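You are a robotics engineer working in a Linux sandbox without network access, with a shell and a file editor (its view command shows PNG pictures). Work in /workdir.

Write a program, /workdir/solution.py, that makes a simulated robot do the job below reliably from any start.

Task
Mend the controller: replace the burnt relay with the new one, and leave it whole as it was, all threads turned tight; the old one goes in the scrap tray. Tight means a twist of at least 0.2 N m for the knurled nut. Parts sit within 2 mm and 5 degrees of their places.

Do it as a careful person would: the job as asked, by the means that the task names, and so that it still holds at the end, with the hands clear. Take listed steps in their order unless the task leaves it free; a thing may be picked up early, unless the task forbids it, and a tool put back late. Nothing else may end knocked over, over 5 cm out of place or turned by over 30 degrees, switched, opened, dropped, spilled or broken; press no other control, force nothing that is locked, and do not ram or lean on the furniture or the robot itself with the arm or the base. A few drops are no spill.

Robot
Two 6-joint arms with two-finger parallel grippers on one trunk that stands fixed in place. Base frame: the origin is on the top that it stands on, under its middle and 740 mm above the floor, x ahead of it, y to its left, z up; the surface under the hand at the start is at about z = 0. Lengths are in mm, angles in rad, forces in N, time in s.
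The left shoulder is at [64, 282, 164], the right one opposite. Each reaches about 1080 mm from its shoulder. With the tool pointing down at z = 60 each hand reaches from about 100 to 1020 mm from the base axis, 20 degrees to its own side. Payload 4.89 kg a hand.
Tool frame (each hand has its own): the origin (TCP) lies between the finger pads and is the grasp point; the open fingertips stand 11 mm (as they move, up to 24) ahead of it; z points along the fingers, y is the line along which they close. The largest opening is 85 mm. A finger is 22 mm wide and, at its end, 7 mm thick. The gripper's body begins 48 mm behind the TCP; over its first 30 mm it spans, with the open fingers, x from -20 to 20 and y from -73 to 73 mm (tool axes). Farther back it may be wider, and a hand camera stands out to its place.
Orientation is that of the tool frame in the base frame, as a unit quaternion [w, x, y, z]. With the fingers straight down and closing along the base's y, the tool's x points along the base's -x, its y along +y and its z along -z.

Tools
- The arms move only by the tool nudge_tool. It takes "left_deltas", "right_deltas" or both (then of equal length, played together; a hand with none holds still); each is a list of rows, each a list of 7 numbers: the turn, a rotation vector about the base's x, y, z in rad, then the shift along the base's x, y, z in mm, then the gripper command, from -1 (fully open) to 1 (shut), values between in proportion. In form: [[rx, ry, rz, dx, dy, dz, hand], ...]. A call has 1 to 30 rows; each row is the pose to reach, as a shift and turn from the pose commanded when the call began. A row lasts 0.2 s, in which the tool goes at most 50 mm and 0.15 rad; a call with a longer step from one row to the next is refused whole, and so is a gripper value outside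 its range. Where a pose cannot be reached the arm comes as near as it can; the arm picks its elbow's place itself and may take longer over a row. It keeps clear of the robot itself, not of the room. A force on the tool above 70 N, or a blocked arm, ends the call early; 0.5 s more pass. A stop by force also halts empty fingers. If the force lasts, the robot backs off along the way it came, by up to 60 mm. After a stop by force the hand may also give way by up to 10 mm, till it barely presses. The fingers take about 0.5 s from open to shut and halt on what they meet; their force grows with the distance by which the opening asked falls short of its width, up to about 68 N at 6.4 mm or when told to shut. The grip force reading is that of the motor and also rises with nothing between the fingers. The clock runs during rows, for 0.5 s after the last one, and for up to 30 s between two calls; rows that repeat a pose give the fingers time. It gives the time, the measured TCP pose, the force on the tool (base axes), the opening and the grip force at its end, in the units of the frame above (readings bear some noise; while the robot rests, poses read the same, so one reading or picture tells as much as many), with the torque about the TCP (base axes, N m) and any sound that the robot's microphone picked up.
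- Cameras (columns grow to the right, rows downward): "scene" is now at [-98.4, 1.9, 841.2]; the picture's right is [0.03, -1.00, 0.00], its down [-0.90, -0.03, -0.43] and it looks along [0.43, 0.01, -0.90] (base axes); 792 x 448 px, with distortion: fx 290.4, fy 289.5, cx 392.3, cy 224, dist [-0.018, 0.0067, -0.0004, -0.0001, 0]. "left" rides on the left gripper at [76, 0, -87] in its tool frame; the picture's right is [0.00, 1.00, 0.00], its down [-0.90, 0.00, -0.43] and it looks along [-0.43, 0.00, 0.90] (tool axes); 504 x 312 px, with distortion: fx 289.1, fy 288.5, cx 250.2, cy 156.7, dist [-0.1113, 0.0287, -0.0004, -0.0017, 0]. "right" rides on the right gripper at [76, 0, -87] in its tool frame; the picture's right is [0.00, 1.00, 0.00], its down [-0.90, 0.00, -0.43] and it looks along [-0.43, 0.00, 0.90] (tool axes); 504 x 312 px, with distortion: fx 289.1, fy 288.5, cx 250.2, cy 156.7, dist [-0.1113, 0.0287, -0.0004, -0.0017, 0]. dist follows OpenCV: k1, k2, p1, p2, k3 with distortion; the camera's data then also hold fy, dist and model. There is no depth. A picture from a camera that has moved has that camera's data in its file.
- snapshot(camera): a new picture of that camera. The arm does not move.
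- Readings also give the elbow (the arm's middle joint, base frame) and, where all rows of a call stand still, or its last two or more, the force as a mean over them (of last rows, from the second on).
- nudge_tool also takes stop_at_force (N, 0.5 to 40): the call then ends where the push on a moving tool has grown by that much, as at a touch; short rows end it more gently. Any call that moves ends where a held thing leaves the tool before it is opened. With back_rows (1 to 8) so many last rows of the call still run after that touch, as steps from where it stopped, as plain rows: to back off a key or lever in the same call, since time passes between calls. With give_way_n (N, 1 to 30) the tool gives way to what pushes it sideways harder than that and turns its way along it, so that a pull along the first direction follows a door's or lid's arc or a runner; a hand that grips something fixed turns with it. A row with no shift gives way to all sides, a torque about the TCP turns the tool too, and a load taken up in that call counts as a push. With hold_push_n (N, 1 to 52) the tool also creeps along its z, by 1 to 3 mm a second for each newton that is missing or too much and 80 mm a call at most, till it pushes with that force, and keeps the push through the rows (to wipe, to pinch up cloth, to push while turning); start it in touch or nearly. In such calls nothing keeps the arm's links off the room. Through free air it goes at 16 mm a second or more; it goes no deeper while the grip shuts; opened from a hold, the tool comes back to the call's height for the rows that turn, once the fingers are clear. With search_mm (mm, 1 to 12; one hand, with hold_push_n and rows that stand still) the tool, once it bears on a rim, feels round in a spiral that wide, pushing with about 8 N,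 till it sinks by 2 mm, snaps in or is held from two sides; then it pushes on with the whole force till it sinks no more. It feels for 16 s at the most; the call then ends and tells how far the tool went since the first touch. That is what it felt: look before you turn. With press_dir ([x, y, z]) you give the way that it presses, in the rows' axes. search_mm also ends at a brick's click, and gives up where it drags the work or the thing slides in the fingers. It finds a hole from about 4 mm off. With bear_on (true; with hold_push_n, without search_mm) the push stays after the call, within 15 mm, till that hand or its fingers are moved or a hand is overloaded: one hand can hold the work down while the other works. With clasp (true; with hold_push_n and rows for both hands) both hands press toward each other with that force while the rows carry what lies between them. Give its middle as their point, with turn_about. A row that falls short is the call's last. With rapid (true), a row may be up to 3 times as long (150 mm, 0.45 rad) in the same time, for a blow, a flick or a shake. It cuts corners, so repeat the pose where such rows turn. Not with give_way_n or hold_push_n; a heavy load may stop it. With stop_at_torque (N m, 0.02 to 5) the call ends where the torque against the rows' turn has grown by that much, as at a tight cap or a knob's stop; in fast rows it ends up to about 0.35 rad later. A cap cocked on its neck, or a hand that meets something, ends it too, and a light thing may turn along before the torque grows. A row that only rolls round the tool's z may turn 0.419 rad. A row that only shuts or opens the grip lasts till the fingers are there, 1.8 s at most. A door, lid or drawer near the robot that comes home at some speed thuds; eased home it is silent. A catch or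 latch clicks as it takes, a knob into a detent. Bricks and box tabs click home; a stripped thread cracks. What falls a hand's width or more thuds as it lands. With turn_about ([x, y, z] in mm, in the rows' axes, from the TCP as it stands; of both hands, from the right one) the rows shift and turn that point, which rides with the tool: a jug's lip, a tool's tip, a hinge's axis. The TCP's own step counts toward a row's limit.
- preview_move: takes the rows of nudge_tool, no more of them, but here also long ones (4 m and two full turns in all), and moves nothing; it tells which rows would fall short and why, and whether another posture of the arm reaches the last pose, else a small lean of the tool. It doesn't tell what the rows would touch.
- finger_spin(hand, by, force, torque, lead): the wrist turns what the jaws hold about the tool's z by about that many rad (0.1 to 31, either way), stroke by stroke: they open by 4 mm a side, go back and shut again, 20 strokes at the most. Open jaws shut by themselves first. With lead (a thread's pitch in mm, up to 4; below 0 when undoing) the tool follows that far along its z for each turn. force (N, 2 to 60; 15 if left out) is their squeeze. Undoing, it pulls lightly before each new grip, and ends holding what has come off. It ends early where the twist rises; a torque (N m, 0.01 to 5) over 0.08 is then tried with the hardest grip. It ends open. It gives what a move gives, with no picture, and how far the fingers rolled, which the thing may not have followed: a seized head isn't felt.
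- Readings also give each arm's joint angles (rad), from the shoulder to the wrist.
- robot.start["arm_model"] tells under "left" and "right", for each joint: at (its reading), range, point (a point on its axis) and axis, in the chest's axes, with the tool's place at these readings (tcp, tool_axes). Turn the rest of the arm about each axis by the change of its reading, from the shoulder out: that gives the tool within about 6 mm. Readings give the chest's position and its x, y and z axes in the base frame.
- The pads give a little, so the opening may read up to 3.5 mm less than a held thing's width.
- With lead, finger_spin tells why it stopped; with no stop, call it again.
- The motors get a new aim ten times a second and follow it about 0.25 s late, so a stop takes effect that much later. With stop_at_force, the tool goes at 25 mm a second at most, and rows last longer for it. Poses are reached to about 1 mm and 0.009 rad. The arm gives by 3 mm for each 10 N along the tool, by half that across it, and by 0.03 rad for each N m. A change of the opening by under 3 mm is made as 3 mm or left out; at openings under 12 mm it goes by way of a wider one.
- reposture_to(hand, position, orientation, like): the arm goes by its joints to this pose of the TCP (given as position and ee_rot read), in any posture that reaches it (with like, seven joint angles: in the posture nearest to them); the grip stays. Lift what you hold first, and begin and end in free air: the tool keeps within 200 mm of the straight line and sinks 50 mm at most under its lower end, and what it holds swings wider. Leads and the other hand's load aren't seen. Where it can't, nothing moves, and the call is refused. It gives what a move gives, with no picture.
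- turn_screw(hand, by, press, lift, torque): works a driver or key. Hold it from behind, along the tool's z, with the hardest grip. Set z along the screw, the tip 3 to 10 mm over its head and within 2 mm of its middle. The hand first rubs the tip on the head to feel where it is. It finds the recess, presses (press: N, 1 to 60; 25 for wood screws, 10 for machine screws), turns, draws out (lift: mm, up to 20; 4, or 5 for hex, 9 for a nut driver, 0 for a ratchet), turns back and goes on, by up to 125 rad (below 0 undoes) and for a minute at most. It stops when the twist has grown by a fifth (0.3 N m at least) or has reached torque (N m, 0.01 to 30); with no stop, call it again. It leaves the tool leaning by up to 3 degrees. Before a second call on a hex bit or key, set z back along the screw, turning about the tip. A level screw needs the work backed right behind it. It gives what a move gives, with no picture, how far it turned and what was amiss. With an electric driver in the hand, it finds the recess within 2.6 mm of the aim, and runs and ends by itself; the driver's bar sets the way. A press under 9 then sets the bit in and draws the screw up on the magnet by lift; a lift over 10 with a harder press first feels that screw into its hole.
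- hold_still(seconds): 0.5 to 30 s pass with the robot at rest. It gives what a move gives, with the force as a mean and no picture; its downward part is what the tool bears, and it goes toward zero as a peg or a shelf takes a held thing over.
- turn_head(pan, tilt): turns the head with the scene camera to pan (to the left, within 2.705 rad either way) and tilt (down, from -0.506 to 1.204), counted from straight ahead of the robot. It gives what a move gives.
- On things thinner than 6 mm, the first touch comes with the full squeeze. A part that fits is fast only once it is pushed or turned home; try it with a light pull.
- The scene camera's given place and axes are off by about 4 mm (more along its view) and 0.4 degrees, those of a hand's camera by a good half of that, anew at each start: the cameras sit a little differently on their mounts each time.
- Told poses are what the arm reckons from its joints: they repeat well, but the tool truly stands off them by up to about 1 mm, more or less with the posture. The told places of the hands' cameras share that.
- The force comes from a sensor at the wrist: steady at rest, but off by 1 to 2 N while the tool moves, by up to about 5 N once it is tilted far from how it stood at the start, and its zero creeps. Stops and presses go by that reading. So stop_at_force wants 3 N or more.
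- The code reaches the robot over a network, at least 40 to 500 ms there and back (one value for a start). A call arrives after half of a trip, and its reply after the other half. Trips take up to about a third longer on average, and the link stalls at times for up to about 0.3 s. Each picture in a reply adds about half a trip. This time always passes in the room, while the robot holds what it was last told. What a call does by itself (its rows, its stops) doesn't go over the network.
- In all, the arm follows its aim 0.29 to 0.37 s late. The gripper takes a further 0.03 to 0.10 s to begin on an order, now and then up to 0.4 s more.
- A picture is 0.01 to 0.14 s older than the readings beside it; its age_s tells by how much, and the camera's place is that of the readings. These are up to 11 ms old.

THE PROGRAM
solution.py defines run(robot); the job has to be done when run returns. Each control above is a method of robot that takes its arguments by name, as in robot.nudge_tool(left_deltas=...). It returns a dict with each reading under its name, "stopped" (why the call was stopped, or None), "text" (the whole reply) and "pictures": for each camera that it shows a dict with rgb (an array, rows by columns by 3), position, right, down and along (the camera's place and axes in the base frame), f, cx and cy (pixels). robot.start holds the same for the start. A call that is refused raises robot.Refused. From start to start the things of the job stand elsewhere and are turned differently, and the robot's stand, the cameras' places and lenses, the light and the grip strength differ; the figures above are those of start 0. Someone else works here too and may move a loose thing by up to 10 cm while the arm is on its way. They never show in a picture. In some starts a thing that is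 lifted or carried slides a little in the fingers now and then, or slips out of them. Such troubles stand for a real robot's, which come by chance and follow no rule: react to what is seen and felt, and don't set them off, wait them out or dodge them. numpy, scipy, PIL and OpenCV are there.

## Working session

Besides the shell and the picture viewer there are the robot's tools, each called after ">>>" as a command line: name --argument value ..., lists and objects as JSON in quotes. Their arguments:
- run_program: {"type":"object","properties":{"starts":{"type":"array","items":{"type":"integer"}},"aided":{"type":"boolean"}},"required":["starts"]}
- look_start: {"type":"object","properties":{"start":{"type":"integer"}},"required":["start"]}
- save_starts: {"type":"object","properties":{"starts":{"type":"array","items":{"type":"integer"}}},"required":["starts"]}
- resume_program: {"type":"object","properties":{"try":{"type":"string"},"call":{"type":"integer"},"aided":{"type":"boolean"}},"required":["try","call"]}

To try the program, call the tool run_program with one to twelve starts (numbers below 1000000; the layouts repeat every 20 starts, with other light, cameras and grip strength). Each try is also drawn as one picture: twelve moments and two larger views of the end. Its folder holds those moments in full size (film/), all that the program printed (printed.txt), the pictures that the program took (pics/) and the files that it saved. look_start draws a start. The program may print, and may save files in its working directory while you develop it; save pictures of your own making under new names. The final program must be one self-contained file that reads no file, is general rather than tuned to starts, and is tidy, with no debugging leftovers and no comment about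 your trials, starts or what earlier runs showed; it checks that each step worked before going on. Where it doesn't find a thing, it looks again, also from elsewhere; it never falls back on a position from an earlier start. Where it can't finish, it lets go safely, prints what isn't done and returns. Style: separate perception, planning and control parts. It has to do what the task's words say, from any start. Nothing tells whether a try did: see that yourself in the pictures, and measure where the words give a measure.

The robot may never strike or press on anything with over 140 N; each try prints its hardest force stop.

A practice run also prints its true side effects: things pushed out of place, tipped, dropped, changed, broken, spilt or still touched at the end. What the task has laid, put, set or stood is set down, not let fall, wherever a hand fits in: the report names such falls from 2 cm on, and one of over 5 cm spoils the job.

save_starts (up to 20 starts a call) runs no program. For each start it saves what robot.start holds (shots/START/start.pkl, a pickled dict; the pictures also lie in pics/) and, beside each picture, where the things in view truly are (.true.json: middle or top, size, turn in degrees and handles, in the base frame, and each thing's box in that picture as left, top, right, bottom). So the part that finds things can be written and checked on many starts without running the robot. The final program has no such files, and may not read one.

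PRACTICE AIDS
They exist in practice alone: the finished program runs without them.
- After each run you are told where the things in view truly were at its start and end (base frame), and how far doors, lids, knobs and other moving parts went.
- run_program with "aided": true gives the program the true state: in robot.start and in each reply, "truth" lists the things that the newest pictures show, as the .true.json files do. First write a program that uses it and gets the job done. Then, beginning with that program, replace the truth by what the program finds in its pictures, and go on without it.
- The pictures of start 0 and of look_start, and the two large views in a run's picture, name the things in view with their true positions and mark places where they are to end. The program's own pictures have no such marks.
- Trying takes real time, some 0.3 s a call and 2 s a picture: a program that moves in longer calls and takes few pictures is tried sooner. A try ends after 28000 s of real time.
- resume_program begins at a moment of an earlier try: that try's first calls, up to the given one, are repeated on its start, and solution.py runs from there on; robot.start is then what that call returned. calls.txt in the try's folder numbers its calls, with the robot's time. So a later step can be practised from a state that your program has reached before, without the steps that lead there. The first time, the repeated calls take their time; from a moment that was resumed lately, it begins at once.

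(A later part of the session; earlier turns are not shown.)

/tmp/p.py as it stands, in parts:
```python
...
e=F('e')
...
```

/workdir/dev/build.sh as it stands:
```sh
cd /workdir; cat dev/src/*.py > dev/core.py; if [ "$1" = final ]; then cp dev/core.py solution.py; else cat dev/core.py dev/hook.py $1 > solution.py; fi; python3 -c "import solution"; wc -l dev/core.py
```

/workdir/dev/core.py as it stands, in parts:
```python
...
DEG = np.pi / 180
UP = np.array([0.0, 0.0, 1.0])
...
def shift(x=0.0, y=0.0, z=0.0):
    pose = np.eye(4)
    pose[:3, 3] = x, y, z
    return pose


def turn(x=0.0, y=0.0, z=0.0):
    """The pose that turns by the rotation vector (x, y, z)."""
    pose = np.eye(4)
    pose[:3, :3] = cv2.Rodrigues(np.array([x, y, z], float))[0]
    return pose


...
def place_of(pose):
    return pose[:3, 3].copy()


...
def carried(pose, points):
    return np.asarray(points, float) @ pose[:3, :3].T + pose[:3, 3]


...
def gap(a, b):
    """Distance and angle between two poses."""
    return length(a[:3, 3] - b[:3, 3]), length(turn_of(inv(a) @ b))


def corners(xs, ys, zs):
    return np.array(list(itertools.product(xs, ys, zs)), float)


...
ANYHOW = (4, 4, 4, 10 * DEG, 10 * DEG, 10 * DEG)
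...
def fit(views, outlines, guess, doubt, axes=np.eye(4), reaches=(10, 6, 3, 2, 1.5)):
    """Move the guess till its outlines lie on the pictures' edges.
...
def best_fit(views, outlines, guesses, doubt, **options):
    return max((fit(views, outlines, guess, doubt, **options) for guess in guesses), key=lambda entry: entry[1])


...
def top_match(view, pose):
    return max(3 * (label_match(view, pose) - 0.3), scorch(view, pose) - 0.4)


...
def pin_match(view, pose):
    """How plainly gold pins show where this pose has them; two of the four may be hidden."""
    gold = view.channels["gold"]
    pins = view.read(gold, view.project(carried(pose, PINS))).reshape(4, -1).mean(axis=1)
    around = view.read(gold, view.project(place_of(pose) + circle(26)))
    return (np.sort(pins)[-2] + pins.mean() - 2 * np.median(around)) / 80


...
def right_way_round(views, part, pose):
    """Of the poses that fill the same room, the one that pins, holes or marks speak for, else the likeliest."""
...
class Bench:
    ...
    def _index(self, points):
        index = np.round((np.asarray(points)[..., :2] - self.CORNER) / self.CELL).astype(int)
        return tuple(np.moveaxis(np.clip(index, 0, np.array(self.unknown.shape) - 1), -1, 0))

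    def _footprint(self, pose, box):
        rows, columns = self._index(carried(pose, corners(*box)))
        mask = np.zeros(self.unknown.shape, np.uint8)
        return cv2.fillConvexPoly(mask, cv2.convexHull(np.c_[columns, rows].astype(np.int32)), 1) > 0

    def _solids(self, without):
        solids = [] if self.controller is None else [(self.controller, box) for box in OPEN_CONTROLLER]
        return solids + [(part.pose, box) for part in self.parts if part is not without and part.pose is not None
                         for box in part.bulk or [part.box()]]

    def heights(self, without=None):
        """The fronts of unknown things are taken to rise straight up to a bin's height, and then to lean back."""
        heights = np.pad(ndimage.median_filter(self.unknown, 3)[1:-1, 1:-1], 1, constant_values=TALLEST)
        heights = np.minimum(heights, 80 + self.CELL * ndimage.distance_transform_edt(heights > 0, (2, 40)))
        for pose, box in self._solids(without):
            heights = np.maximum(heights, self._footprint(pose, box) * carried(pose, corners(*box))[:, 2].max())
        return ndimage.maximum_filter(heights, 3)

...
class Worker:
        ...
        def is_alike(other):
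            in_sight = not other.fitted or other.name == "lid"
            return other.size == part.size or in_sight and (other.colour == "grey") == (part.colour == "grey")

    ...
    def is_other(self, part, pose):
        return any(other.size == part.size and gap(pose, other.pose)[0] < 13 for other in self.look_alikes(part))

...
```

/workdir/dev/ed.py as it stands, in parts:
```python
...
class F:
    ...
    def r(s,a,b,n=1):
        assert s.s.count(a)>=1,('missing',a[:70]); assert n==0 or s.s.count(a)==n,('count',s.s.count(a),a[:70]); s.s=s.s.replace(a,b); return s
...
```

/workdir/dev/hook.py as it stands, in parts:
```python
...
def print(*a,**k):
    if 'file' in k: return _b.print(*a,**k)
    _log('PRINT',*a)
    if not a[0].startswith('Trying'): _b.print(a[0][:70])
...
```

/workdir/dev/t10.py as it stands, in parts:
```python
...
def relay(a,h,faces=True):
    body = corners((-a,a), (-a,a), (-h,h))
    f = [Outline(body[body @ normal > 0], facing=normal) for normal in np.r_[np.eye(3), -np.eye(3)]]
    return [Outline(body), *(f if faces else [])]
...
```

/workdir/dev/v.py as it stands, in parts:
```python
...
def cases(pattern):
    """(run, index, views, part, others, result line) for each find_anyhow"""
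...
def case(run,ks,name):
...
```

```bash
cd /workdir && cat dev/src/h_job.py; cat dev/hook.py
```

```text
# ======================================================================================
# The job
# ======================================================================================

TIGHTENING_TORQUE = 0.35
HOLDING_FORCE = 40.0
NUDGES = [np.eye(4), *(shift(*step) for step in circle(0.9, count=6)), turn(z=0.7 * DEG), turn(z=-0.7 * DEG),
          *(shift(*step) for step in circle(1.8, count=8))]


class Repair(Worker):

    def __init__(self, robot):
        self.nuts = [make_nut(y) for y in STUD_YS]
        self.lid, self.bar, self.tray = make_lid(), make_bar(), make_tray()
        self.relays = [make_relay("old relay", shift(0, y, RELAY_SEAT)) for y in SOCKET_YS]
        self.new, self.burnt = make_relay("new relay"), None
        super().__init__(robot, [*self.nuts, self.lid, self.bar, self.tray, *self.relays, self.new])
        self.bench.carve(View(robot.start["pictures"]["scene"]))

    def steps(self):
        return [("survey the controller", self.survey),
                ("stand the new relay on its pins", partial(self.stand_up, self.new)),
                *[("take off a nut", partial(self.take_off_nut, nut)) for nut in self.nuts],
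                ("take off the lid", partial(self.take_off, self.lid)),
                ("take off the bar", partial(self.take_off, self.bar)),
                ("find the burnt relay", self.find_burnt_relay),
                ("put the burnt relay in the tray", self.scrap_burnt_relay),
                ("plug in the new relay", self.plug_in_new_relay),
                ("put the bar back", partial(self.put_back, self.bar)),
                ("put the lid back", partial(self.put_back, self.lid)),
                *[("screw a nut tight", partial(self.screw_on, nut)) for nut in self.nuts],
                ("check the work", self.inspect)]

    @property
    def controller(self):
        return self.bench.controller

    def survey(self):
        """Find the controller, the tray and free mat, and learn from the lid how the left camera sits."""
        view = self.overview()
        rough = find_controller(view)
        for place in corners((300, 450), (0, 200, -200), [0]):
            if rough is None and (view := self.look_over(place)):
                rough = find_controller(view)
        if rough is None:
            raise Lost("the controller cannot be found")
        self.place_controller(rough)
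        self.spot(view, self.tray, place_of(rough), 450)

        views = []
        self.travel(self.left, rough @ shift(z=220) @ DOWN, 44)
        for yaw, height, back in ((-150, 190, -25), (-90, 200, 25), (0, 150, -25), (90, 150, 15), (90, 220, 10)):
            tool = rough @ shift(z=height) @ turn(z=yaw * DEG) @ DOWN @ shift(x=back)
            if self.left.arm.suits(tool):
                self.left.go(tool, rest=2)
                views.append(self.left.look())
        error, pose, share = fit_camera_mount(views, CLOSED, rough)
        if share < 0.8:
            raise Trouble("the controller does not look as expected")
        self.left.mount_error = error
        self.place_controller(pose)
        for view in views:
            self.bench.carve(view)
        self.search(self.tray)
        self.look_from(lookouts(carried(pose, (0, 300, 0)), TALLEST + 30), [self.left])

    def place_controller(self, pose):
        self.bench.controller = pose
        self.bench.explain(pose, OPEN_CONTROLLER[0], 14)
        for part in self.bench.parts:
            if part.fitted:
                part.pose = pose @ part.seat

    def measure_base(self):
        """The open base has some play in its nest: see where it stands now. Gives the view."""
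        hand = self.left
        self.travel(hand, self.nearest(self.controller @ shift(z=135) @ turn(z=yaw) @ ACROSS @ shift(x=-12)
                                       for yaw in (0, np.pi)), 85)
        view = self.look(hand)
        pose, share = fit([view], BOARD, self.controller, LEVEL, reaches=(6, 3, 1.5))
        if share < 0.55:
            raise Trouble("the controller's board is not where it should be")
        self.place_controller(pose)
        return view

    def nearest(self, tools):
        """Of these poses, the one that the left wrist has to turn least for."""
        arm = self.left.arm
        return min(tools, key=lambda tool: abs(arm.roll(tool) - arm.roll(self.left.aim)) + 9 * (not arm.suits(tool)))

    def refine(self, view, part, pose):
        pose, share = fit([view], part.outlines, pose, LEVEL, reaches=(4, 3, 2, 1.5))
        if share < 0.55:
            raise Trouble(f"the {part.name} is not where it should be")
        part.pose = pose

    # ---- the nuts

    def over_nut(self, place, end):
        """The tool on a nut at that place, with the wrist wound up to one end (1 or -1) of its turn."""
        arm = self.left.arm
        tool = shift(*place) @ shift(z=fingertip(NUT_WIDTH) - NUT_BITE) @ DOWN
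        return tool @ turn(z=arm.roll(tool) - end * arm.roll_limit)

    def wind_to(self, end):
        """The turn that takes the left wrist to one end (1 or -1)."""
        return end * self.left.arm.roll_limit - self.left.arm.roll(self.left.aim)

    def reach_for_nut(self, nut, end):
        hand = self.left
        self.travel(hand, shift(z=45) @ self.over_nut(place_of(nut.pose), end), NUT_WIDTH + 11)
        self.refine(self.look(hand), nut, nut.pose)
        tool = self.over_nut(place_of(nut.pose), end)
        hand.settle(shift(z=16) @ tool, speed=150)
        if hand.feel(tool):
            raise Trouble("the fingers met something beside the nut")
        hand.settle(tool)

    def take_off_nut(self, nut):
        if nut.fitted:
            self.unscrew(nut)
            self.set_aside(self.left)

    def unscrew(self, nut):
        """Turn stroke by stroke, with a light tug after each, till the nut comes off in the hand."""
        hand = self.left
        self.reach_for_nut(nut, -1)
        for _ in range(12):
            slack = hand.force[2]
            hand.set_opening(NUT_WIDTH - 8)
            if abs(hand.opening - NUT_WIDTH) > 3:
                raise Trouble("the fingers did not get the nut")
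            angle = self.wind_to(1)
            rise = min(THREAD_PITCH * angle / (2 * np.pi), STUD_TOP + 7 - nut.pose[2, 3])
            nut.pose = shift(z=rise) @ nut.pose
            hand.roll(angle, rise, then=(2, 2, 2))
            if hand.force[2] > slack - 2.5:
                nut.pose = shift(z=2) @ nut.pose
                self.note_load(hand, nut)
                hand.move(shift(z=4) @ hand.aim, speed=20, rest=2)
                if hand.force[2] > slack - 2.5:
                    nut.fitted = False
                    return
                hand.load, nut.pose = None, shift(z=-2) @ nut.pose
                hand.move(shift(z=-4) @ hand.aim, speed=20)
            hand.move(shift(z=-2) @ hand.aim)
            hand.set_opening(NUT_WIDTH + 11)
            hand.roll(self.wind_to(-1), then=(0, 0))
        raise Trouble("the nut does not come off")

    def screw_on(self, nut):
        hand = self.left
        if nut.fitted:
            self.reach_for_nut(nut, 1)
        else:
            self.start_nut(nut)
        for _ in range(9):
            hand.set_opening(NUT_WIDTH + 11)
            hand.roll(self.wind_to(1))
            hand.set_opening(NUT_WIDTH - 3.5)
            angle = self.wind_to(-1)
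            sink = min(-THREAD_PITCH * angle / (2 * np.pi), nut.pose[2, 3] - NUT_SEAT)
            nut.pose = shift(z=-sink) @ nut.pose
            if hand.roll(angle, -sink, stop_at_torque=0.15) and nut.pose[2, 3] < NUT_SEAT + 2:
                break
        hand.set_opening(NUT_WIDTH + 11)
        hand.roll(-hand.arm.roll(hand.aim))
        stopped = self.link.call("finger_spin", hand=hand.side, by=12, force=25, torque=TIGHTENING_TORQUE,
                                 lead=THREAD_PITCH)
        hand.go(shift(z=45) @ hand.aim, speed=150, rest=1)
        if "torque asked" not in str(stopped):
            raise Trouble("the nut did not come tight")
        seat = self.controller @ nut.seat
        self.refine(self.look(hand), nut, seat)
        if gap(nut.pose, seat)[0] > 2:
            raise Trouble("the nut is not down on the lid")

    def start_nut(self, nut):
        """Set the nut on its stud and give it a first turn; a tug tells whether it has caught."""
        hand = self.left
        self.fetch(nut)
        perch = self.controller @ shift(*nut.seat[:2, 3], STUD_TOP + 7)
        self.travel(hand, shift(z=14) @ self.over_nut(place_of(perch), 1))
        for offset in np.r_[np.zeros((1, 3)), circle(1.2, count=4)]:
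            self.check_grip(hand)
            if length(hand.load_pose[:2, 3]) > 3.5 or abs(hand.load_pose[2, 2]) < np.cos(5 * DEG):
                break
            target = moved_to(self.over_nut(place_of(perch), 1) @ hand.load_pose, place_of(perch) + offset)
            tool = target @ inv(hand.load_pose)
            hand.settle(shift(z=3) @ tool)
            slack = hand.force[2]
            hand.feel(shift(z=-4) @ tool, 4, speed=5)
            hand.go(shift(z=-1.5) @ hand.aim)
            angle = self.wind_to(-1)
            hand.roll(angle, THREAD_PITCH * angle / (2 * np.pi), then=(3.5, 3.5, 3.5), axis=place_of(target))
            if hand.force[2] < slack - 2.5:
                hand.go(shift(z=-2) @ hand.aim)
                nut.fitted, nut.pose, hand.load = True, shift(z=-1.5) @ target, None
                hand.set_opening(NUT_WIDTH + 11)
                hand.settle(self.over_nut(place_of(nut.pose), -1))
                return
            hand.go(shift(z=10) @ hand.aim)
            hand.roll(self.wind_to(1))
        raise Trouble("the nut does not catch its thread")

    # ---- the lid and the bar

    def grip_in_place(self, part):
        """Close the left hand on a part that sits in the controller."""
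        def best_grasp():
            return self.nearest(tool for _, tool in grasps_from_above(part, part.grips[:1]))

        self.travel(self.left, best_grasp() @ shift(z=-HOVER), part.opening_for(best_grasp()))
        self.refine(self.look(self.left), part, part.pose)
        self.grasp(self.left, part, best_grasp())

    def take_off(self, part):
        if part.fitted:
            self.grip_in_place(part)
            self.lift(self.left)
            self.set_aside(self.left)

    def put_back(self, part):
        if part.fitted:
            return
        hand = self.left
        self.fetch(part)
        seat = self.controller @ part.seat
        clear = shift(z=STUD_TOP + 12 - part.lowest(seat))
        self.travel(hand, clear @ seat @ inv(hand.load_pose))
        if not self.thread_on_studs(seat):
            hand.feel(clear @ seat @ inv(hand.load_pose), 15)
            self.set_aside(hand)
            self.measure_base()
            raise Trouble(f"the {part.name} does not go over the studs")
        self.leave_seated(seat)

    def thread_on_studs(self, seat):
        """Lower the held part till its holes have gone over the studs; True if it gets to its seat."""
        hand = self.left
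        tips = STUD_TOP - seat[2, 3] - hand.load.hole_mouth
        for nudge in NUDGES:
            self.check_grip(hand)
            tool = seat @ nudge @ inv(hand.load_pose)
            hand.settle(shift(z=max(hand.aim[2, 3] - tool[2, 3], tips + 3)) @ tool)
            if hand.feel(shift(z=tips + 2) @ tool):
                return False
            if not hand.feel(shift(z=tips - 3) @ tool, 4, speed=4) or hand.pose[2, 3] < tool[2, 3] + tips - 2:
                hand.feel(shift(z=-3) @ tool, 14, speed=10)
                if hand.pose[2, 3] < tool[2, 3] + 2.5:
                    return True
            hand.settle(shift(z=tips + 8) @ tool, speed=25)
        return False

    def leave_seated(self, seat):
        """Let go of the part and see that it stays in its seat. Gives the view."""
        part = self.left.load
        part.fallen = True
        self.release(self.left, seat)
        view = self.look(self.left)
        pose, share = fit([view], part.outlines, seat, LEVEL, reaches=(4, 3, 2, 1.5))
        if share < 0.6 or np.greater(gap(pose, seat), (2, 3 * DEG)).any():
            raise Trouble(f"the {part.name} does not seem to sit right")
        part.pose, part.fitted, part.fallen = pose, True, False
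        return view

    # ---- the relays

    def find_burnt_relay(self):
        self.burnt, self.new.seat = find_burnt(self.measure_base(), self.relays)
        if self.burnt is None:
            raise Trouble("none of the relays looks burnt")

    def is_in_tray(self, part):
        return np.less(abs(place_of(inv(self.tray.pose) @ part.pose)), (36, 50, 18)).all()

    def scrap_burnt_relay(self):
        relay = self.burnt
        if relay.fitted:
            self.pull_burnt_relay()
        if not self.is_in_tray(relay):
            self.lay_in_tray(self.take(relay))
        view = self.look_over(place_of(self.tray.pose)) or self.overview()
        if not sees_in_tray(view, self.tray, relay):
            self.search(self.tray)
            relay.fallen = True
            raise Trouble("the burnt relay does not show in the tray")

    def lay_in_tray(self, hand):
        part, tray = hand.load, self.tray
        for _ in range(4):
            places = [(cost, part.resting(attitude, *tray.pose[:2, 3], TRAY_FLOOR) @ inv(hand.load_pose))
                      for cost, attitude in yawed(laid_flat(part, hand.pose, hand.load_pose))]
            tool = self.choose(hand, places, part)
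            if tool is None:
                break
            place = tool @ hand.load_pose
            self.travel(hand, shift(z=OVER_PLACE) @ tool)
            if sees_tray(self.check_grip(hand), tray):
                return self.set_down(hand, place)
            view = self.look_from(lookouts(place_of(tray.pose), 130), [hand])
            if view is None or not self.spot(view, tray, place_of(tray.pose), 150):
                break
        self.set_aside(hand)
        self.search(tray)
        raise Trouble(f"the {part.name} could not be taken to the tray")

    def pull_burnt_relay(self):
        """Pull with the left hand while the right one holds the base down; they lean apart."""
        hand, relay = self.left, self.burnt
        self.measure_base()
        here = self.controller @ shift(y=relay.seat[1, 3])
        pull = here @ shift(0, 2.5, 48.5) @ turn(x=-21 * DEG) @ turn(z=np.pi) @ ACROSS @ shift(z=-17)
        self.travel(hand, pull @ shift(z=-130), relay.size[0] + 8)
        with self.base_held_down(here):
            hand.settle(pull @ shift(z=-28), speed=150)
            if hand.feel(pull):
                raise Trouble("the fingers met something beside the burnt relay")
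            slack = hand.force[2]
            self.close_on(hand, relay)
            while hand.pose[2, 3] < pull[2, 3] + 9 or slack - hand.force[2] > 4:
                if slack - hand.force[2] > 58:
                    raise Trouble("the burnt relay does not come out")
                hand.settle(shift(z=3) @ hand.aim, speed=8)
            relay.fitted = False

    @contextlib.contextmanager
    def base_held_down(self, here):
        """The right hand's open fingers, astride the relays, press on the board beside this socket."""
        left, right = self.left, self.right
        hold = here @ shift(0, -16, BOARD_Z) @ turn(x=34 * DEG) @ ACROSS @ shift(-11, 0, -fingertip(63))
        way_in = [shift(*(back * here[:3, 1] + up * UP)) @ hold for back, up in ((-110, 130), (-30, 60), (-6, 25))]
        self.travel(right, way_in[0], 63, alone=False)
        try:
            right.go(*way_in, speed=120, rest=2)
            slack = right.force[2]
            if not right.lower_onto(hold, 5) or right.pose[2, 3] - hold[2, 3] > 5:
                raise Trouble("the right hand does not find the base")
            for _ in range(4):
                missing = HOLDING_FORCE - (right.force[2] - slack)
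                if missing > 3:
                    right.settle(shift(z=-missing / 3) @ right.aim, speed=12)
            yield
        finally:
            self.relax(left)
            right.move(way_in[-1], speed=60, rest=3)
            right.go(*way_in[::-1], speed=120)
            left.go(shift(z=32) @ left.aim, shift(z=32) @ left.aim @ shift(z=-25), speed=80)

    def stand_up(self, relay):
        """Find the relay and tip it over, a quarter turn at a time, till it is seen to stand on its pins."""
        hand = self.left
        for _ in range(6):
            self.recover(relay)
            if stands(relay):
                return
            self.fetch(relay, relay_grasps)
            tipped = turn(*-hand.pose[:3, 1] * np.pi / 2) @ hand.pose @ hand.load_pose
            self.set_aside(hand, None if stands(relay) else levelled(tipped), relay_grasps)
        raise Trouble(f"the {relay.name} cannot be stood up")

    def plug_in_new_relay(self):
        relay = self.new
        self.measure_base()
        seat = self.controller @ relay.seat
        if relay.fitted:
            self.grip_in_place(relay)
            relay.fitted = False
            home = self.press_home(seat @ inv(self.left.load_pose))
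        else:
            self.stand_up(relay)
            self.fetch(relay, relay_grasps)
            if not stands(relay):
                raise Trouble("the new relay has been knocked over")
            home = self.insert(seat)
        if not home:
            raise Trouble("the new relay does not go into its socket")
        self.leave_seated(seat)
        self.measure_base()

    def insert(self, seat):
        hand = self.left
        self.travel(hand, shift(z=48) @ seat @ inv(hand.load_pose))
        self.check_grip(hand)
        if hand.feel(shift(z=14) @ seat @ inv(hand.load_pose)):
            return False
        for nudge in NUDGES:
            tool = seat @ nudge @ inv(hand.load_pose)
            hand.settle(shift(z=14) @ tool)
            if self.press_home(tool):
                return True
        return False

    def press_home(self, tool):
        """Push the held relay down to its seat; True if two of snap, depth and a light pull say so."""
        hand = self.left
        slack = hand.force[2]
        hand.feel(tool, 6, speed=6)
        if hand.pose[2, 3] - tool[2, 3] > 10:
            return False
        snapped = self.link.heard("snap")
        for _ in range(14):
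            push = hand.force[2] - slack
            if push > 54 or (snapped and push > 20):
                break
            hand.go(shift(z=-2.5) @ hand.aim, speed=8, rest=2)
            snapped = snapped or self.link.heard("snap")
        home = hand.pose
        hand.go(shift(z=2) @ home, speed=25, rest=2)
        signs = [snapped, home[2, 3] - tool[2, 3] < 1.2, hand.force[2] < slack - 2.5]
        hand.go(shift(z=-4) @ home, home, speed=15)
        return sum(signs) > 1

    # ---- mishaps and the end

    def recover(self, part):
        """Find a loose part, and lay it level on the mat unless it has dropped into place."""
        for _ in range(5):
            self.search(part)
            if not part.fallen or self.dropped_into_place(part):
                part.fallen = False
                return
            spot = place_of(inv(self.controller) @ part.pose)
            if part in self.nuts and min(np.hypot(spot[0], spot[1] - y) for y in STUD_YS) < 2:
                self.unscrew(part)
            self.set_aside(self.take(part))
        raise Trouble(f"the {part.name} does not come to lie level")

    def dropped_into_place(self, part):
        if part in self.nuts or part.seat is None:
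            return False
        off = inv(self.controller @ part.seat) @ part.pose
        end_for_end = part in (self.bar, self.burnt) and off[1, 1] < 0
        part.fitted = (length(off[:2, 3]) < 2.5 and off[2, 3] < 2 + part.legs
                       and length(turn_of(off @ turn(z=np.pi * end_for_end))) < 3 / max(part.size) + DEG)
        return part.fitted or part is self.burnt and self.is_in_tray(part)

    def tidy_up(self):
        self.empty_hands()
        for part in self.bench.parts:
            if part.fallen:
                self.recover(part)

    def inspect(self):
        self.scrap_burnt_relay()
        self.travel(self.left, self.controller @ shift(z=200) @ DOWN, 85)
        pose, share = fit([self.left.look()], CLOSED, self.controller, LEVEL, reaches=(3, 2, 1.5))
        if share < 0.6 or np.greater(gap(pose, self.controller), (2.5, 3 * DEG)).any():
            raise Trouble("the controller does not look as it did")

    def withdraw(self):
        """Set down what is still held and take the hands clear of the work."""
        for action in (self.empty_hands, self.back_off, partial(self.rest, self.right), partial(self.rest, self.left)):
            with contextlib.suppress(Trouble):
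                action()


def attempt(repair, step):
    """Do a step, starting it afresh from how things then lie when something goes wrong."""
    for tries_left in reversed(range(8)):
        try:
            repair.tidy_up()
            return step()
        except Trouble as trouble:
            repair.blame(trouble)
            with contextlib.suppress(Trouble):
                repair.back_off()
            if isinstance(trouble, Lost) or not tries_left:
                raise
            print(f"Trying again: {trouble}.")


def run(robot):
    repair = Repair(robot)
    steps = repair.steps()
    try:
        while steps:
            attempt(repair, steps[0][1])
            steps.pop(0)
    except Trouble as trouble:
        print(f"Giving up: {trouble}. Not done: {'; '.join(name for name, _ in steps)}.")
    else:
        print("The relay is replaced and the controller is closed and tight.")
    repair.withdraw()


# ---------------- dev hook ----------------
import pickle as _pk, sys as _sys, traceback as _tb, time as _time
np.set_printoptions(precision=1,suppress=True,linewidth=250)
_S=dict(n=0,f=None,truth=None,k=0,job=None)
def _log(*a): print(*a,file=_S['f'],flush=True)
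def _who():
    f=_sys._getframe(2); o=[]
    while f:
        if f.f_code.co_name not in('call','play','move','go','<genexpr>','<lambda>','attempt','run','_call','_pic','w') and f.f_globals is globals(): o.append(f.f_code.co_name)
        f=f.f_back
    return '<'.join([x for x in o if x not in('look','look_from')][:3])
def _P(T): return 'None' if T is None else '%s r%s'%(place_of(T),turn_of(T)/DEG)
_call0=Link.call
def _call(self,name,**a):
    try: return _call0(self,name,**a)
    finally:
        r=self.reply; h=self.hands[0 if 'left_deltas' in a or a.get('hand')=='left' else 1]
        ex=[l for l in r['text'].split('\n') if not l.startswith(('time','left_','right_','chest','head pan')) and 'joints allow' not in l]
        _log('C %.1f'%r['time'],_who(),h.side[0],place_of(h.pose),'e',place_of(h.pose)-place_of(h.aim),'F',h.force,'w',h.opening,' | '.join(ex)[:130])
Link.call=_call
_pic0=Link.picture
def _pic(self,camera):
    r=self.robot.snapshot(camera=camera); _S['k']+=1; _S['truth']=r.get('truth')
    h=self.hands[0 if camera!='right' else 1]; pic=r['pictures'][camera]
    _pk.dump(dict(pic={**pic,'rgb':None},png=cv2.imencode('.png',np.asarray(pic['rgb']))[1],tool=None if camera=='scene' else h.pose,opening=h.opening,err=None if camera=='scene' else h.mount_error,truth=r.get('truth'),who=_who(),load=h.load and h.load.name,load_pose=h.load_pose,controller=_S['job'].bench.controller,map=cv2.imencode('.png',_S['job'].bench.unknown.astype(np.uint16))[1],parts=[(p.name,p.pose,p.fitted,p.fallen) for p in _S['job'].bench.parts]),open('v%03d.pkl'%_S['k'],'wb'))
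    _log('P v%03d'%_S['k'],camera,_who())
    tr=[t for t in r.get('truth') or [] if t['name'] not in('capacitor','heat sink','parts bin','leaflet','tray')]
    for t in tr:
        s=' '.join(str(v) for k,v in t.items() if k not in('size','box','boxes'))
        if s not in _S.setdefault('seen',set()): _S['seen'].add(s); _log('   T',s)
    return pic
Link.picture=_pic
def _wrap(name,fmt):
    f=globals()[name]
    def w(*a,**k):
        r=f(*a,**k); s=fmt(a,r)
        if s: _log('  ',name,s)
        return r
    globals()[name]=w
_wrap('find',lambda a,r:a[1].name+' '+_P(r))
_wrap('find_gripped',lambda a,r:'%s %s d%s'%(a[1].name,place_of(r),place_of(r)-place_of(a[2])))
_wrap('find_carried',lambda a,r:'%s d%s dr%s at %s'%(a[1].name,place_of(r)-place_of(a[2]),turn_of(r@inv(a[2]))/DEG,place_of(a[0].tool@r)))
class _R:
    def __init__(s,r): s._r=r
    def __getattr__(s,n): return getattr(s._r,n)
    def preview_move(s,**k):
        try: r=s._r.preview_move(**k)
        except s._r.Refused as e: _log('  PREVIEW refused',str(e)[:150]); raise
        if 'fall short' in r['text']: _log('  PREVIEW',len(list(k.values())[0]),np.array(list(k.values())[0][-1]),r['text'][:200].replace('\n',' '))
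        return r
_wrap('fit',lambda a,r:(_sys._getframe(2).f_code.co_name not in('find_relay','find_level','best_fit','find_gripped','find_carried','<listcomp>','<genexpr>')) and '%s %s %.2f'%(_sys._getframe(2).f_code.co_name,_P(r[0]),r[1]))
_wrap('fit_camera_mount',lambda a,r:'%s %s %.2f'%(_P(r[0]),_P(r[1]),r[2]))
_wrap('find_anyhow',lambda a,r:a[1].name+' '+_P(r)+('' if r is None else ' tilt %.0f'%(np.arccos(r[2,2].clip(-1,1))/DEG)))
_att0=attempt
def attempt(job,step):
    _S['job']=job; _log('STEP',getattr(step,'func',step).__name__,job.link.reply['time'],'cpu %.0f'%_time.process_time()); return _att0(job,step)
import builtins as _b
def print(*a,**k):
    if 'file' in k: return _b.print(*a,**k)
    _log('PRINT',*a)
    if not a[0].startswith('Trying'): _b.print(a[0][:70])
_T0=Trouble.__init__
def _ti(self,*a): _log('TROUBLE',*a); _T0(self,*a)
Trouble.__init__=_ti
_run0=run
def run(robot):
    _S['f']=open('log.txt','w'); _run0(_R(robot)); _log('END',_S['job'].link.reply['time'])
    _pk.dump(_S['job'].bench.unknown,open('map.pkl','wb'))
```

```bash
cd /workdir && cat dev/S dev/L; dev/S 033; awk 'length>120{print FILENAME":"FNR": "length}' dev/src/*.py; dev/L 033_start4 "held thing" 4 6; echo; dev/L 033_start3 "out of reach" 6 4
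```

```text
#!/usr/bin/env python3
import sys,glob,re,collections
for f in sorted(glob.glob(f'/workdir/runs/{sys.argv[1]}*/log.txt'),key=lambda f:int(re.search(r'start(\d+)',f).group(1))):
    L=open(f).read().split('\n'); c=collections.OrderedDict()
    for i,l in enumerate(L):
        if 'leant on' in l: k='LEANT '+re.search(r'(\w+ \w+) leant',l).group(1); c[k]=c.get(k,0)+1
        if l.startswith('TROUBLE'):
            k=l[8:70].replace('the ','')
            if 'slipped' in l:
                m=re.match(r'C \S+ (\S+) . \[(.*?)\]',L[i+1]); k=k.replace(' out of fingers','')+' @'+(m.group(1)+' '+','.join('%.0f'%float(x) for x in m.group(2).split()) if m else '')
            c[k]=c.get(k,0)+1
    print(f.split('/')[-2][4:]+':','; '.join(k+(' x%d'%n if n>1 else '') for k,n in c.items()))
#!/bin/bash
# usage: L run_start pattern before after [nth]
f=/workdir/runs/$1/log.txt; n=$(grep -n -E "$2" $f | sed -n "${5:-1}p" | cut -d: -f1)
sed -n "$((n-($3)>0?n-($3):1)),$((n+($4)))p" $f | grep -v -E "^   T ${KEEP:+zzzz}" | sed -E 's/ +/ /g; s/\[ /[/g; s/ \]/]/g; s/\(the readings.*//; s/stopped in row . \(.* changed by as.*/TOUCH/' | cut -c1-${W:-170}
start3: new relay slipped @travel<_carry 320,102,150; a pose was out of reach; enough
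start4: a move was stopped: held thing left tool
start8: new relay slipped @travel<_carry 289,115,151
start10: new relay slipped @travel<_carry 284,52,134
dev/src/e_plan.py:55: 123
dev/src/g_work.py:116: 121
C 63.8 feel<lift<pick l [467.3 259.1 46.2] e [-0.3 0. -0.4] F [-0.5 0. -1.] w 28.2 
DROP new relay travel<_carry [319.7 99.2 128.8] rel [-0.6 -10.9 128.8]
C 70.9 travel<_carry l [320.2 99.4 134.9] e [0. 0. 0.] F [-0.1 -0.3 0.9] w 28.2 
C 72.8 travel<_carry l [345. 125.3 149.5] e [0.2 -0.3 -0.5] F [-0.7 -0.6 0.] w 28.2 
TROUBLE a move was stopped: the held thing left the tool
PRINT Trying again: a move was stopped: the held thing left the tool.
C 77.0 travel<set_aside<empty_hands l [450.3 139.5 57.1] e [0. -0.2 0.3] F [-0.4 0.3 0.3] w 28.2 
P v013 left check_grip<set_aside<empty_hands
 find_carried new relay d[-0.1 -0. 9.3] dr[0. -0. 0.] at [450.1 139.9 27.]
C 78.6 set_down<set_aside<empty_hands l [450.3 139.5 57.1] e [0.1 -0.2 0.3] F [-0.1 0.3 0.5] w 28.2 

P v018 left look_around<look_for<_lf
 PREVIEW 8 [0. 0. 0.7 31.1 -32.2 60. -1.] left hand would fall short: row 4, 5, 6, 7, 8 (row 4: the arm would meet the other arm; short by 16.0 mm and 0.157 rad; another 
 PREVIEW 10 [0. 0. 1.1 15.8 -5.3 60. -1.] left hand would fall short: row 4, 5, 6, 7, 8, 9, 10 (row 4: the arm would meet the other arm; short by 10.0 mm and 0.175 rad; n
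 PREVIEW 11 [0. 0. 1.6 -9.4 12.7 60. -1.] left hand would fall short: row 4, 5, 6, 7, 8, 9, 10, 11 (row 4: the arm would meet the other arm; short by 11.0 mm and 0.279 ra
C 102.0 travel<look_around<look_for l [320.8 -246.6 190.1] e [-0.2 0.1 0.1] F [-0.7 -0.3 0.2] w 85.1 
P v019 left look_around<look_for<_lf
TROUBLE a pose was out of reach
C 104.3 travel<look_around<look_for l [252.6 -200.6 189.9] e [0. 0. 0.] F [-0.5 -0.4 0.5] w 85.1 left hand out of reach, approached as far as the arm can: row 6 (row 6: t
PRINT Trying again: a pose was out of reach.
C 109.3 travel<look_around<look_for l [329.2 114.5 190.] e [-0. -0.2 0.] F [-1.3 -0.4 0.7] w 85.1 
P v020 left look_around<look_for<_lf
```

```bash
cd /workdir && KEEP=1 W=260 dev/L 033_start4 "^DROP" 1 22; echo; KEEP=1 W=330 dev/L 033_start3 "TROUBLE a pose was" 0 1; cat dev/drop2.py
```

```text
C 63.8 feel<lift<pick l [467.3 259.1 46.2] e [-0.3 0. -0.4] F [-0.5 0. -1.] w 28.2 
DROP new relay travel<_carry [319.7 99.2 128.8] rel [-0.6 -10.9 128.8]
C 70.9 travel<_carry l [320.2 99.4 134.9] e [0. 0. 0.] F [-0.1 -0.3 0.9] w 28.2 
C 72.8 travel<_carry l [345. 125.3 149.5] e [0.2 -0.3 -0.5] F [-0.7 -0.6 0.] w 28.2 
TROUBLE a move was stopped: the held thing left the tool
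PRINT Trying again: a move was stopped: the held thing left the tool.
C 77.0 travel<set_aside<empty_hands l [450.3 139.5 57.1] e [0. -0.2 0.3] F [-0.4 0.3 0.3] w 28.2 
P v013 left check_grip<set_aside<empty_hands
 T new relay [455.0, 142.0, 25.0] -68.0 90 [11.0, 39.0]
 find_carried new relay d[-0.1 -0. 9.3] dr[0. -0. 0.] at [450.1 139.9 27.]
C 78.6 set_down<set_aside<empty_hands l [450.3 139.5 57.1] e [0.1 -0.2 0.3] F [-0.1 0.3 0.5] w 28.2 
C 79.9 feel<lower_onto<set_down l [450.5 139.4 49.] e [0.3 -0.3 -0.1] F [0.1 0. 0.6] w 28.2 
C 81.6 feel<lower_onto<set_down l [450.8 139.5 46.2] e [0. 0. 0.] F [0.1 -0.2 1.] w 28.2 TOUCH
C 82.8 set_opening<release<set_down l [450.7 139.5 46.2] e [-0.1 0. 0.] F [0. 0.1 0.8] w 40.6 
C 84.5 settle<release<set_down l [449.8 139.4 106.1] e [-0.9 0.2 -0.1] F [-0.3 0. -0.1] w 40.6 
PRINT The relay is replaced and the controller is closed and tight.
C 87.2 feel<back_off<withdraw l [450. 139.4 151.] e [-0.7 0.4 -0.2] F [-0.4 0.1 -0.4] w 40.6 
C 91.2 travel<rest<withdraw l [429.1 519.7 349.9] e [-0.9 -0.3 -0.1] F [0. 0.2 -0.1] w 40.6 
END 91.2

TROUBLE a pose was out of reach
C 104.3 travel<look_around<look_for l [252.6 -200.6 189.9] e [0. 0. 0.] F [-0.5 -0.4 0.5] w 85.1 left hand out of reach, approached as far as the arm can: row 6 (row 6: the arm would meet the other arm; short by 18.0 mm and 0.1

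# ---------------- dev drop test ----------------
import random as _rnd
_D=dict(n={},rng=None,left={})
def _nudge(s,**k):
    job=_S['job']; side='left' if 'left_deltas' in k else 'right'; h=getattr(job,side); rows=k[side+'_deltas']
    if _D['rng'] is None: _D['rng']=_rnd.Random(int(np.asarray(s._r.start['pictures']['scene']['rgb']).sum())+SEED)
    who=_who()
    if h.load and not any(w in who for w in('press_home','pull_burnt','roll')) and h.load.name.split()[-1] in KINDS:
        key=(_S['step'],h.load.name)
        if key not in _D['left']: _D['left'][key]=_D['rng'].random()<PROB
        if _D['left'][key]:
            start=h.pose@h.load_pose
            for i,r in enumerate(rows):
                p=place_of(start)+r[3:6]; c=place_of(inv(job.controller)@shift(*p)); m=max(h.load.size)/3
                over=abs(c[0])<70+m and abs(c[1])<120+m
                step=length(np.subtract(r[3:6],rows[i-1][3:6] if i else 0))
                if _D['rng'].random()<step/(40 if abs(c[0])<35 and abs(c[1])<75 else 90000):
                    _D['left'][key]=False; g=float(np.clip(1-2*(h.opening+14)/85,-1,1))
                    new=rows[:i+1]+[[*q[:6],g] for q in (rows[i+1:i+2] or [r])]
                    _log('DROP',h.load.name,who,p,'rel',c)
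                    s._r.nudge_tool(**{side+'_deltas':new})
                    rep=dict(s._r.nudge_tool(**{side+'_deltas':[[0,0,0,0,0,0,r[6]]]})); rep['stopped']='the held thing left the tool'
                    return rep
    return s._r.nudge_tool(**k)
_R.nudge_tool=_nudge
_att1=attempt
def attempt(job,step):
    _S['step']=_S.get('step',0)+1
    return _att1(job,step)
SEED=2; PROB=1; KINDS=('relay',)
_steps1=Repair.steps
def _carry(s):
    if not _D.get('done'):
        _D['done']=1; s.search(s.new); h=s.take(s.new)
        for y in (_D['rng'].uniform(-70,70),-80,80,-80): s.travel(h,moved_to(h.aim,carried(s.controller,(0,y,135))))
Repair.steps=lambda s:[_steps1(s)[0],('c',partial(_carry,s))]
_s0=Worker.look_for
def _lf(s,*a):
    _D['c']=_D.get('c',0)+_D.get('done',0)
    if _D['c']>7: raise Lost('enough')
    return _s0(s,*a)
Worker.look_for=_lf
```

```bash
cd /workdir/dev && cat t12.py v.py; grep -n "T new relay" ../runs/033_start3/log.txt | head; ls ../runs/033_start3
```

```text
from v import *
C={(r,n):(ks,name) for r,n,ks,name,f,l in cases(sys.argv[1]+'*')}
ims=[]
for a in sys.argv[2:]:
    s,n,*z=a.split(':'); r=f'{sys.argv[1]}_start{s}'; V,q,w,t=case(r,*C[r,int(n)])
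    print(a,q.name,t and (t['centre'],t['yaw'],t['tilt']))
    near=np.mean([place_of(v.tool) for v in V],0); f=explain(V,q,near,w); b=explain.best if f is None else f
    it=[(q.shell[:1],b,(255,0,255))]
    row=[crop(v,it,np.array(t['centre']) if t else place_of(b),float(z[0]),110/float(z[0])) if z else draw(v,it,0.7) for v in V]
    ims+=(row+[0*row[0]]*4)[:4]
out(ims,4)
import sys,pickle,glob,numpy as np,cv2
sys.path.insert(0,'/workdir/dev')
from core import *
import core
np.set_printoptions(precision=1,suppress=True,linewidth=200)
def P(T): return 'None' if T is None else '%s r%s'%(place_of(T),turn_of(T)/DEG)
def load(run,k):
    d=pickle.load(open(f'/workdir/runs/{run}/v{k:03d}.pkl' if k is not None else run,'rb'))
    d['pic']['rgb']=cv2.imdecode(d['png'],1)
    v=View(d['pic'],d['err'],d['tool'],d['opening']); v.d=d; v.raw=d['pic']['rgb']
    return v
def mk(name): return dict(nut=lambda:make_nut(72),lid=make_lid,bar=make_bar,tray=make_tray)[name]() if 'relay' not in name else make_relay(name)
def draw(v,items=(),s=1.5,gamma=0.8):
    im=cv2.resize((255*(v.raw/255.)**gamma).astype(np.uint8),None,fx=s,fy=s,interpolation=cv2.INTER_CUBIC)[...,::-1].copy()
    for outlines,pose,col in items:
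        if pose is None: continue
        for o in outlines:
            pts,nr,found,seen=match_edges(v,o,pose,1.5)
            local=carried(inv(v.camera)@pose,o.points); fl=(local[:,:2]/np.maximum(local[:,2:],20)*300).astype(np.float32)
            ring=cv2.convexHull(fl,returnPoints=False)[:,0]; q=o.points[ring]
            q=np.concatenate([np.linspace(a,b,8) for a,b in zip(q,np.roll(q,-1,0))])
            px=(v.project(carried(pose,q))+.5)*s-.5
            cv2.polylines(im,[(px*16).astype(np.int32)],True,col,1,cv2.LINE_AA,4)
            for f in found: cv2.circle(im,tuple(((f+.5)*s).astype(int)),1,(0,0,255),-1)
    return im
def out(ims,cols=2):
    h=max(i.shape[0] for i in ims); w=max(i.shape[1] for i in ims)
    ims=[cv2.copyMakeBorder(i,0,h-i.shape[0],0,w-i.shape[1],0) for i in ims]
    while len(ims)%cols: ims.append(0*ims[0])
    cv2.imwrite('/workdir/dev/out.png',np.vstack([np.hstack(ims[i:i+cols]) for i in range(0,len(ims),cols)]))
def pics(pattern,who):
    import re
    for log in sorted(glob.glob(f'/workdir/runs/{pattern}/log.txt')):
        run=log.split('/')[-2]
        for l in open(log):
            if l.startswith('P v') and re.search(who,l): yield run,int(l[3:6]),load(run,int(l[3:6]))
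NAMES={'nut':'knurled nut','lid':'finned lid','bar':'hold-down bar','new relay':'new relay','burnt relay':'burnt relay','old relay':'burnt relay','tray':'scrap tray'}
def truth(d,name,near):
    c=[t for t in d['truth'] or [] if t['name']==NAMES[name] and 'centre' in t]
    return min(c,key=lambda t:length(np.array(t['centre'])-near)) if c else None
def crop(v,items,at,r=45,s=3):
    im=draw(v,items,s); c=(v.project(at)*s).astype(int); r=int(r*s)
    im=cv2.copyMakeBorder(im,2000,2000,2000,2000,0); c=np.clip(c,-1500,2500)+2000
    return im[c[1]-r:c[1]+r,c[0]-r:c[0]+r]
def explain(V,q,near,oth):
    cf,bf=core.colour_fits,core.best_fit
    def c(*a):
        r=cf(*a); seen=[]
        for g,s in r:
            if all(gap(g,o)[0]>15 for o in seen) and len(seen)<4: seen.append(g); print('  rough',place_of(g),'z',g[:3,2]*10,'y',g[:3,1]*10,'%.2f'%s,sum(gap(g,o)[0]<15 for o,_ in r))
        return r
    def b(*a,**k):
        r=bf(*a,**k); print('  best',place_of(r[0]),'z',r[0][:3,2]*10,'y',r[0][:3,1]*10,'%.2f'%r[1]); explain.best=r[0]; return r
    core.colour_fits,core.best_fit=c,b; explain.best=None
    try: return q.pose if oth.spot_anyhow(V,q,near) else None
    finally: core.colour_fits,core.best_fit=cf,bf
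def cases(pattern):
    """(run, index, views, part, others, result line) for each find_anyhow"""
    for log in sorted(glob.glob(f'/workdir/runs/{pattern}/log.txt')):
        run=log.split('/')[-2]; ks=[]; n=0; first=False; tr={}
        for l in open(log):
            if l.startswith('DROP'): first=True
            if l.startswith('P v'): ks=ks+[int(l[3:6])] if 'look_around' in l or 'look_from' in l else []
            if 'find_anyhow' in l and ks:
                name=l.split('find_anyhow ')[1].split(' [')[0].replace(' None\n',''); yield run,n,ks[-4:],name,first,l.strip(); n+=1; ks=[]; first=False
def case(run,ks,name):
    V=[load(run,k) for k in ks]; parts=[]
    for n,p,fi,fa in V[0].d['parts']: q=mk(n); q.pose,q.fitted,q.fallen=p,fi,fa; parts.append(q)
    q=([p for p in parts if p.name==name and p.fallen] or [p for p in parts if p.name==name and not p.fitted])[0]
    if q.legs and (name!='new relay' or not parts[3].fitted): q.seat=shift(z=45)
    if run<'026':
        for y in (-44,44): r=mk('old relay'); r.fitted=True; r.pose=V[0].d['controller']@shift(0,y,45); parts.append(r)
    w=Repair.__new__(Repair); w.bench=Bench(parts,(60,420),(60,-420)); w.bench.controller=V[0].d['controller']; w.bench.unknown=cv2.imdecode(V[-1].d['map'],-1).astype(float); w.bench.carve(V[-1])
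    T=[t for v in V for t in v.d['truth'] or [] if t['name']==NAMES[name] and 'centre' in t]
    T=[t for t in T if all(length(np.array(t['centre'])-place_of(o.pose))>10 for o in parts if o is not q and o.name==name)]
    return V,q,w,(T[-1] if T else None)
def worker(run,k):
    d=load(run,k).d; st=pickle.load(open('/workdir/shots/0/start.pkl','rb')); parts=[]
    for n,p,fi,fa in d['parts']: q=mk(n); q.pose,q.fitted,q.fallen=p,fi,fa; parts.append(q)
    class R: start=st
    w=Repair.__new__(Repair); Worker.__init__(w,R,parts); w.bench.controller=d['controller']; w.bench.unknown=cv2.imdecode(d['map'],-1).astype(float)
    w.left.aim=d['tool']; return w,d
6:   T new relay [428.0, 80.0, 14.0] -179.0 90 [0.0, 28.0]
43:   T new relay [428.0, 80.0, 14.0] -89.0 90 [0.0, 28.0]
53:   T new relay [332.0, 99.0, 103.0] -3.0 90 [89.0, 117.0]
calls.txt
film
film.png
log.txt
map.pkl
pics
printed.txt
solution.py
v001.pkl
v002.pkl
v003.pkl
v004.pkl
v005.pkl
v006.pkl
v007.pkl
v008.pkl
v009.pkl
v010.pkl
v011.pkl
v012.pkl
v013.pkl
v014.pkl
v015.pkl
v016.pkl
v017.pkl
v018.pkl
v019.pkl
v020.pkl
v021.pkl
v022.pkl
v023.pkl
v024.pkl
v025.pkl
v026.pkl
v027.pkl
v028.pkl
v029.pkl
v030.pkl
v031.pkl
v032.pkl
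v033.pkl
v034.pkl
v035.pkl
v036.pkl
```

```bash
cd /workdir/dev && cat > t23.py <<'E'
from v import *
import time
C={(r,n):(ks,name) for r,n,ks,name,f,l in cases('033*')}
for key in C:
    V,q,w,t=case(key[0],*C[key])
    if key[1]: continue
    print(key,t and (t['centre'],t['yaw'],t['tilt']),'slip',place_of(q.pose))
    H=w.bench.heights(q)
    t0=time.time()
    res=[]
    for p in place_of(q.pose)+corners(range(-48,49,12),range(-48,49,12),[0]):
        h=H[w.bench._index(p)]
        if h<30: continue
        for yaw in (0,30,60):
            g=shift(p[0],p[1],h+15)@turn(z=yaw*DEG)
            res.append(fit(V,q.shell,g,ANYHOW,reaches=(10,6,3,1.5)))
    res.sort(key=lambda e:-e[1]); seen=[]
    for g,s in res:
        if all(gap(g,o)[0]>5 for o in seen) and len(seen)<5:
            seen.append(g); r=right_way_round(V,q,g); print('  ',place_of(g),'%.2f'%s,sum(gap(g,o)[0]<2 for o,_ in res),np.array([pin_match(v,r) for v in V]),np.array([top_match(v,r) for v in V]))
    print(len(res),time.time()-t0)
E
timeout 550 python t23.py
```

```text
('033_start10', 0) ([394.0, 57.0, 14.0], 108.0, 90) slip [284.7  52.7 113.9]
   [273.3  65.1 108.6] 0.52 1 [0.  0.  0.1 0.2] [-0.2 -0.1 -0.2 -0.2]
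   [272.4  64.3 103.4] 0.46 2 [0.  0.1 0.1 0.1] [-0.2 -0.1 -0.2 -0.2]
   [273.9  53.7 107.3] 0.46 1 [-0.   0.1  0.1  0.2] [-0.2 -0.1 -0.2 -0.2]
   [273.3  78.  107. ] 0.43 1 [-0.  -0.   0.   1.2] [-0.2 -0.1 -0.2 -0.2]
   [272.9  39.8 105.2] 0.43 3 [0.2 0.7 0.  0. ] [-0.2 -0.1 -0.2 -0.2]
216 20.75145936012268
('033_start3', 0) ([332.0, 99.0, 103.0], -3.0, 90) slip [320.6 102.4 128.6]
   [334.4  99.  103.8] 0.68 1 [0.7 1.1 1.8 1.3] [-0.4  0.  -0.4 -0.1]
   [320.1 126.6 107. ] 0.41 1 [-0.   0.   0.   0.6] [-0.1  0.2 -0.3 -0.1]
   [321.6  99.1 102.5] 0.40 1 [0.  0.  1.3 0.2] [-0.   0.3  0.3  0.4]
   [320.  114.7 108.2] 0.40 1 [0.  0.  0.3 0.2] [-0.3  0.2 -0.3 -0.3]
   [307.8 115.6 101.7] 0.40 2 [0.  0.  0.  1.2] [-0.4 -0.3 -0.3 -0.3]
243 24.273715257644653
('033_start8', 0) ([430.0, 153.0, 14.0], 50.0, 90) slip [289.2 116.1 129.4]
   [275.8  90.3 104.6] 0.52 2 [0.  0.  0.  1.4] [-0.4 -0.4 -0.4 -0.4]
   [275.9  79.7 103.5] 0.50 2 [-0.  -0.   0.1 -0. ] [-0.4 -0.4 -0.4 -0.4]
   [276.3  69.4 103.4] 0.50 3 [0. 0. 0. 0.] [-0.4 -0.4 -0.4 -0.4]
   [265.9  67.1  99.6] 0.49 2 [ 0. -0. -0.  0.] [-0.4 -0.4 -0.4 -0.4]
   [265.3  80.7 105. ] 0.44 2 [ 0. -0. -0.  0.] [-0.4 -0.4 -0.4 -0.4]
168 17.646626949310303
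```

```bash
cd /workdir/dev && cat ed.py | head -30 && cp -r src src_033 && cat > e20.py <<'E'
from ed import F
F('d').r('''def right_way_round(views, part, pose):''','''def relay_signs(views, pose):
    """How plainly the two best views show a relay's pins or its top."""
    return np.sort([pin_match(view, pose) + max(top_match(view, pose), 0) * (pose[2, 2] > 0.5) for view in views])[-2:]


def right_way_round(views, part, pose):''').r('''            signs = [pin_match(view, twin) + max(top_match(view, twin), 0) * (twin[2, 2] > 0.5) for view in views]
            return likely + np.sort(signs)[-2:].mean()
''','''            return likely + relay_signs(views, twin).mean()
''').r('''def hints(view, part''','''def find_perched(views, relay, perches):
    """The pose of a relay that rests on something as dark as itself, near one of these points, or None."""
    guesses = [shift(*perch + 16 * UP) @ turn(z=yaw * DEG) for perch in perches for yaw in (0, 30, 60)]
    if not guesses:
        return None
    pose, _ = best_fit(views, relay.shell, guesses, ANYHOW, reaches=(10, 6, 3, 1.5))
    pose, share = fit(views, relay.shell, right_way_round(views, relay, pose), ANYHOW, reaches=(4, 2, 1.5))
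    return pose if share > 0.58 and relay_signs(views, pose).min() > 0.3 else None


def hints(view, part''').w()
F('e').r('''    def free_places(self''','''    def perches(self, part, near):
        """Points on top of the known things around a place."""
        points = np.array([*near[:2], 0]) + corners(range(-50, 51, 10), range(-50, 51, 10), [0])
        points[:, 2] = self._known_heights(part)[self._index(points)]
        return points[points[:, 2] > 30]

    def free_places(self''').r('''    def heights(self, without=None):''','''    def _known_heights(self, without):
        heights = np.zeros(self.unknown.shape)
        for pose, box in self._solids(without):
            heights = np.maximum(heights, self._footprint(pose, box) * carried(pose, corners(*box))[:, 2].max())
        return heights

    def heights(self, without=None):''').r('''        for pose, box in self._solids(without):
            heights = np.maximum(heights, self._footprint(pose, box) * carried(pose, corners(*box))[:, 2].max())
        return ndimage.maximum_filter(heights, 3)
''','''        return ndimage.maximum_filter(np.maximum(heights, self._known_heights(without)), 3)
''').r('''        bend = np.arccos(np.clip((self.forearm ** 2 + span ** 2 - self.upper_arm ** 2) / (2 * self.forearm * span), -1, 1))
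''','''        cosine = (self.forearm ** 2 + span ** 2 - self.upper_arm ** 2) / (2 * self.forearm * span)
        bend = np.arccos(np.clip(cosine, -1, 1))
''').w()
F('g').r('''        if pose is None or self.is_other(part, pose):
''','''        if pose is None and part.legs and part.fallen:
            pose = find_perched(views, part, self.bench.perches(part, near))
        if pose is None or self.is_other(part, pose):
''').r('''        return [other for other in self.bench.parts
                if other is not part and other.pose is not None and other.grips and not other.fallen and is_alike(other)]
''','''        placed = [other for other in self.bench.parts if other.pose is not None and not other.fallen]
        return [other for other in placed if other is not part and other.grips and is_alike(other)]
''').w()
E
python e20.py && bash build.sh && python t12.py 033 3:0:2 8:0:2 10:0:2
```

```text
import re
class F:
    def __init__(s,n):
        import glob; s.p=glob.glob(f'/workdir/dev/src/{n}*.py')[0] if len(n)==1 else n; s.s=open(s.p).read()
    def r(s,a,b,n=1):
        assert s.s.count(a)>=1,('missing',a[:70]); assert n==0 or s.s.count(a)==n,('count',s.s.count(a),a[:70]); s.s=s.s.replace(a,b); return s
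    def f(s,name,new):
        """replace a def (top level or method) by name"""
        m=re.search(r'^( *)(@staticmethod\n *)?def %s\('%name,s.s,re.M); assert m,name
        ind=len(m.group(1)); lines=s.s[m.end():].split('\n'); n=1
        while n<len(lines) and (not lines[n].strip() or len(lines[n])-len(lines[n].lstrip())>ind): n+=1
        while not lines[n-1].strip(): n-=1
        end=m.end()+len('\n'.join(lines[:n]))+1
        if not new:
            while s.s[end:end+1]=='\n': end+=1
        s.s=s.s[:m.start()]+new.lstrip('\n')+s.s[end:]; return s
    def w(s): open(s.p,'w').write(s.s)
2028 dev/core.pybash:  3219 Killed                     python t12.py 033 3:0:2 8:0:2 10:0:2
```

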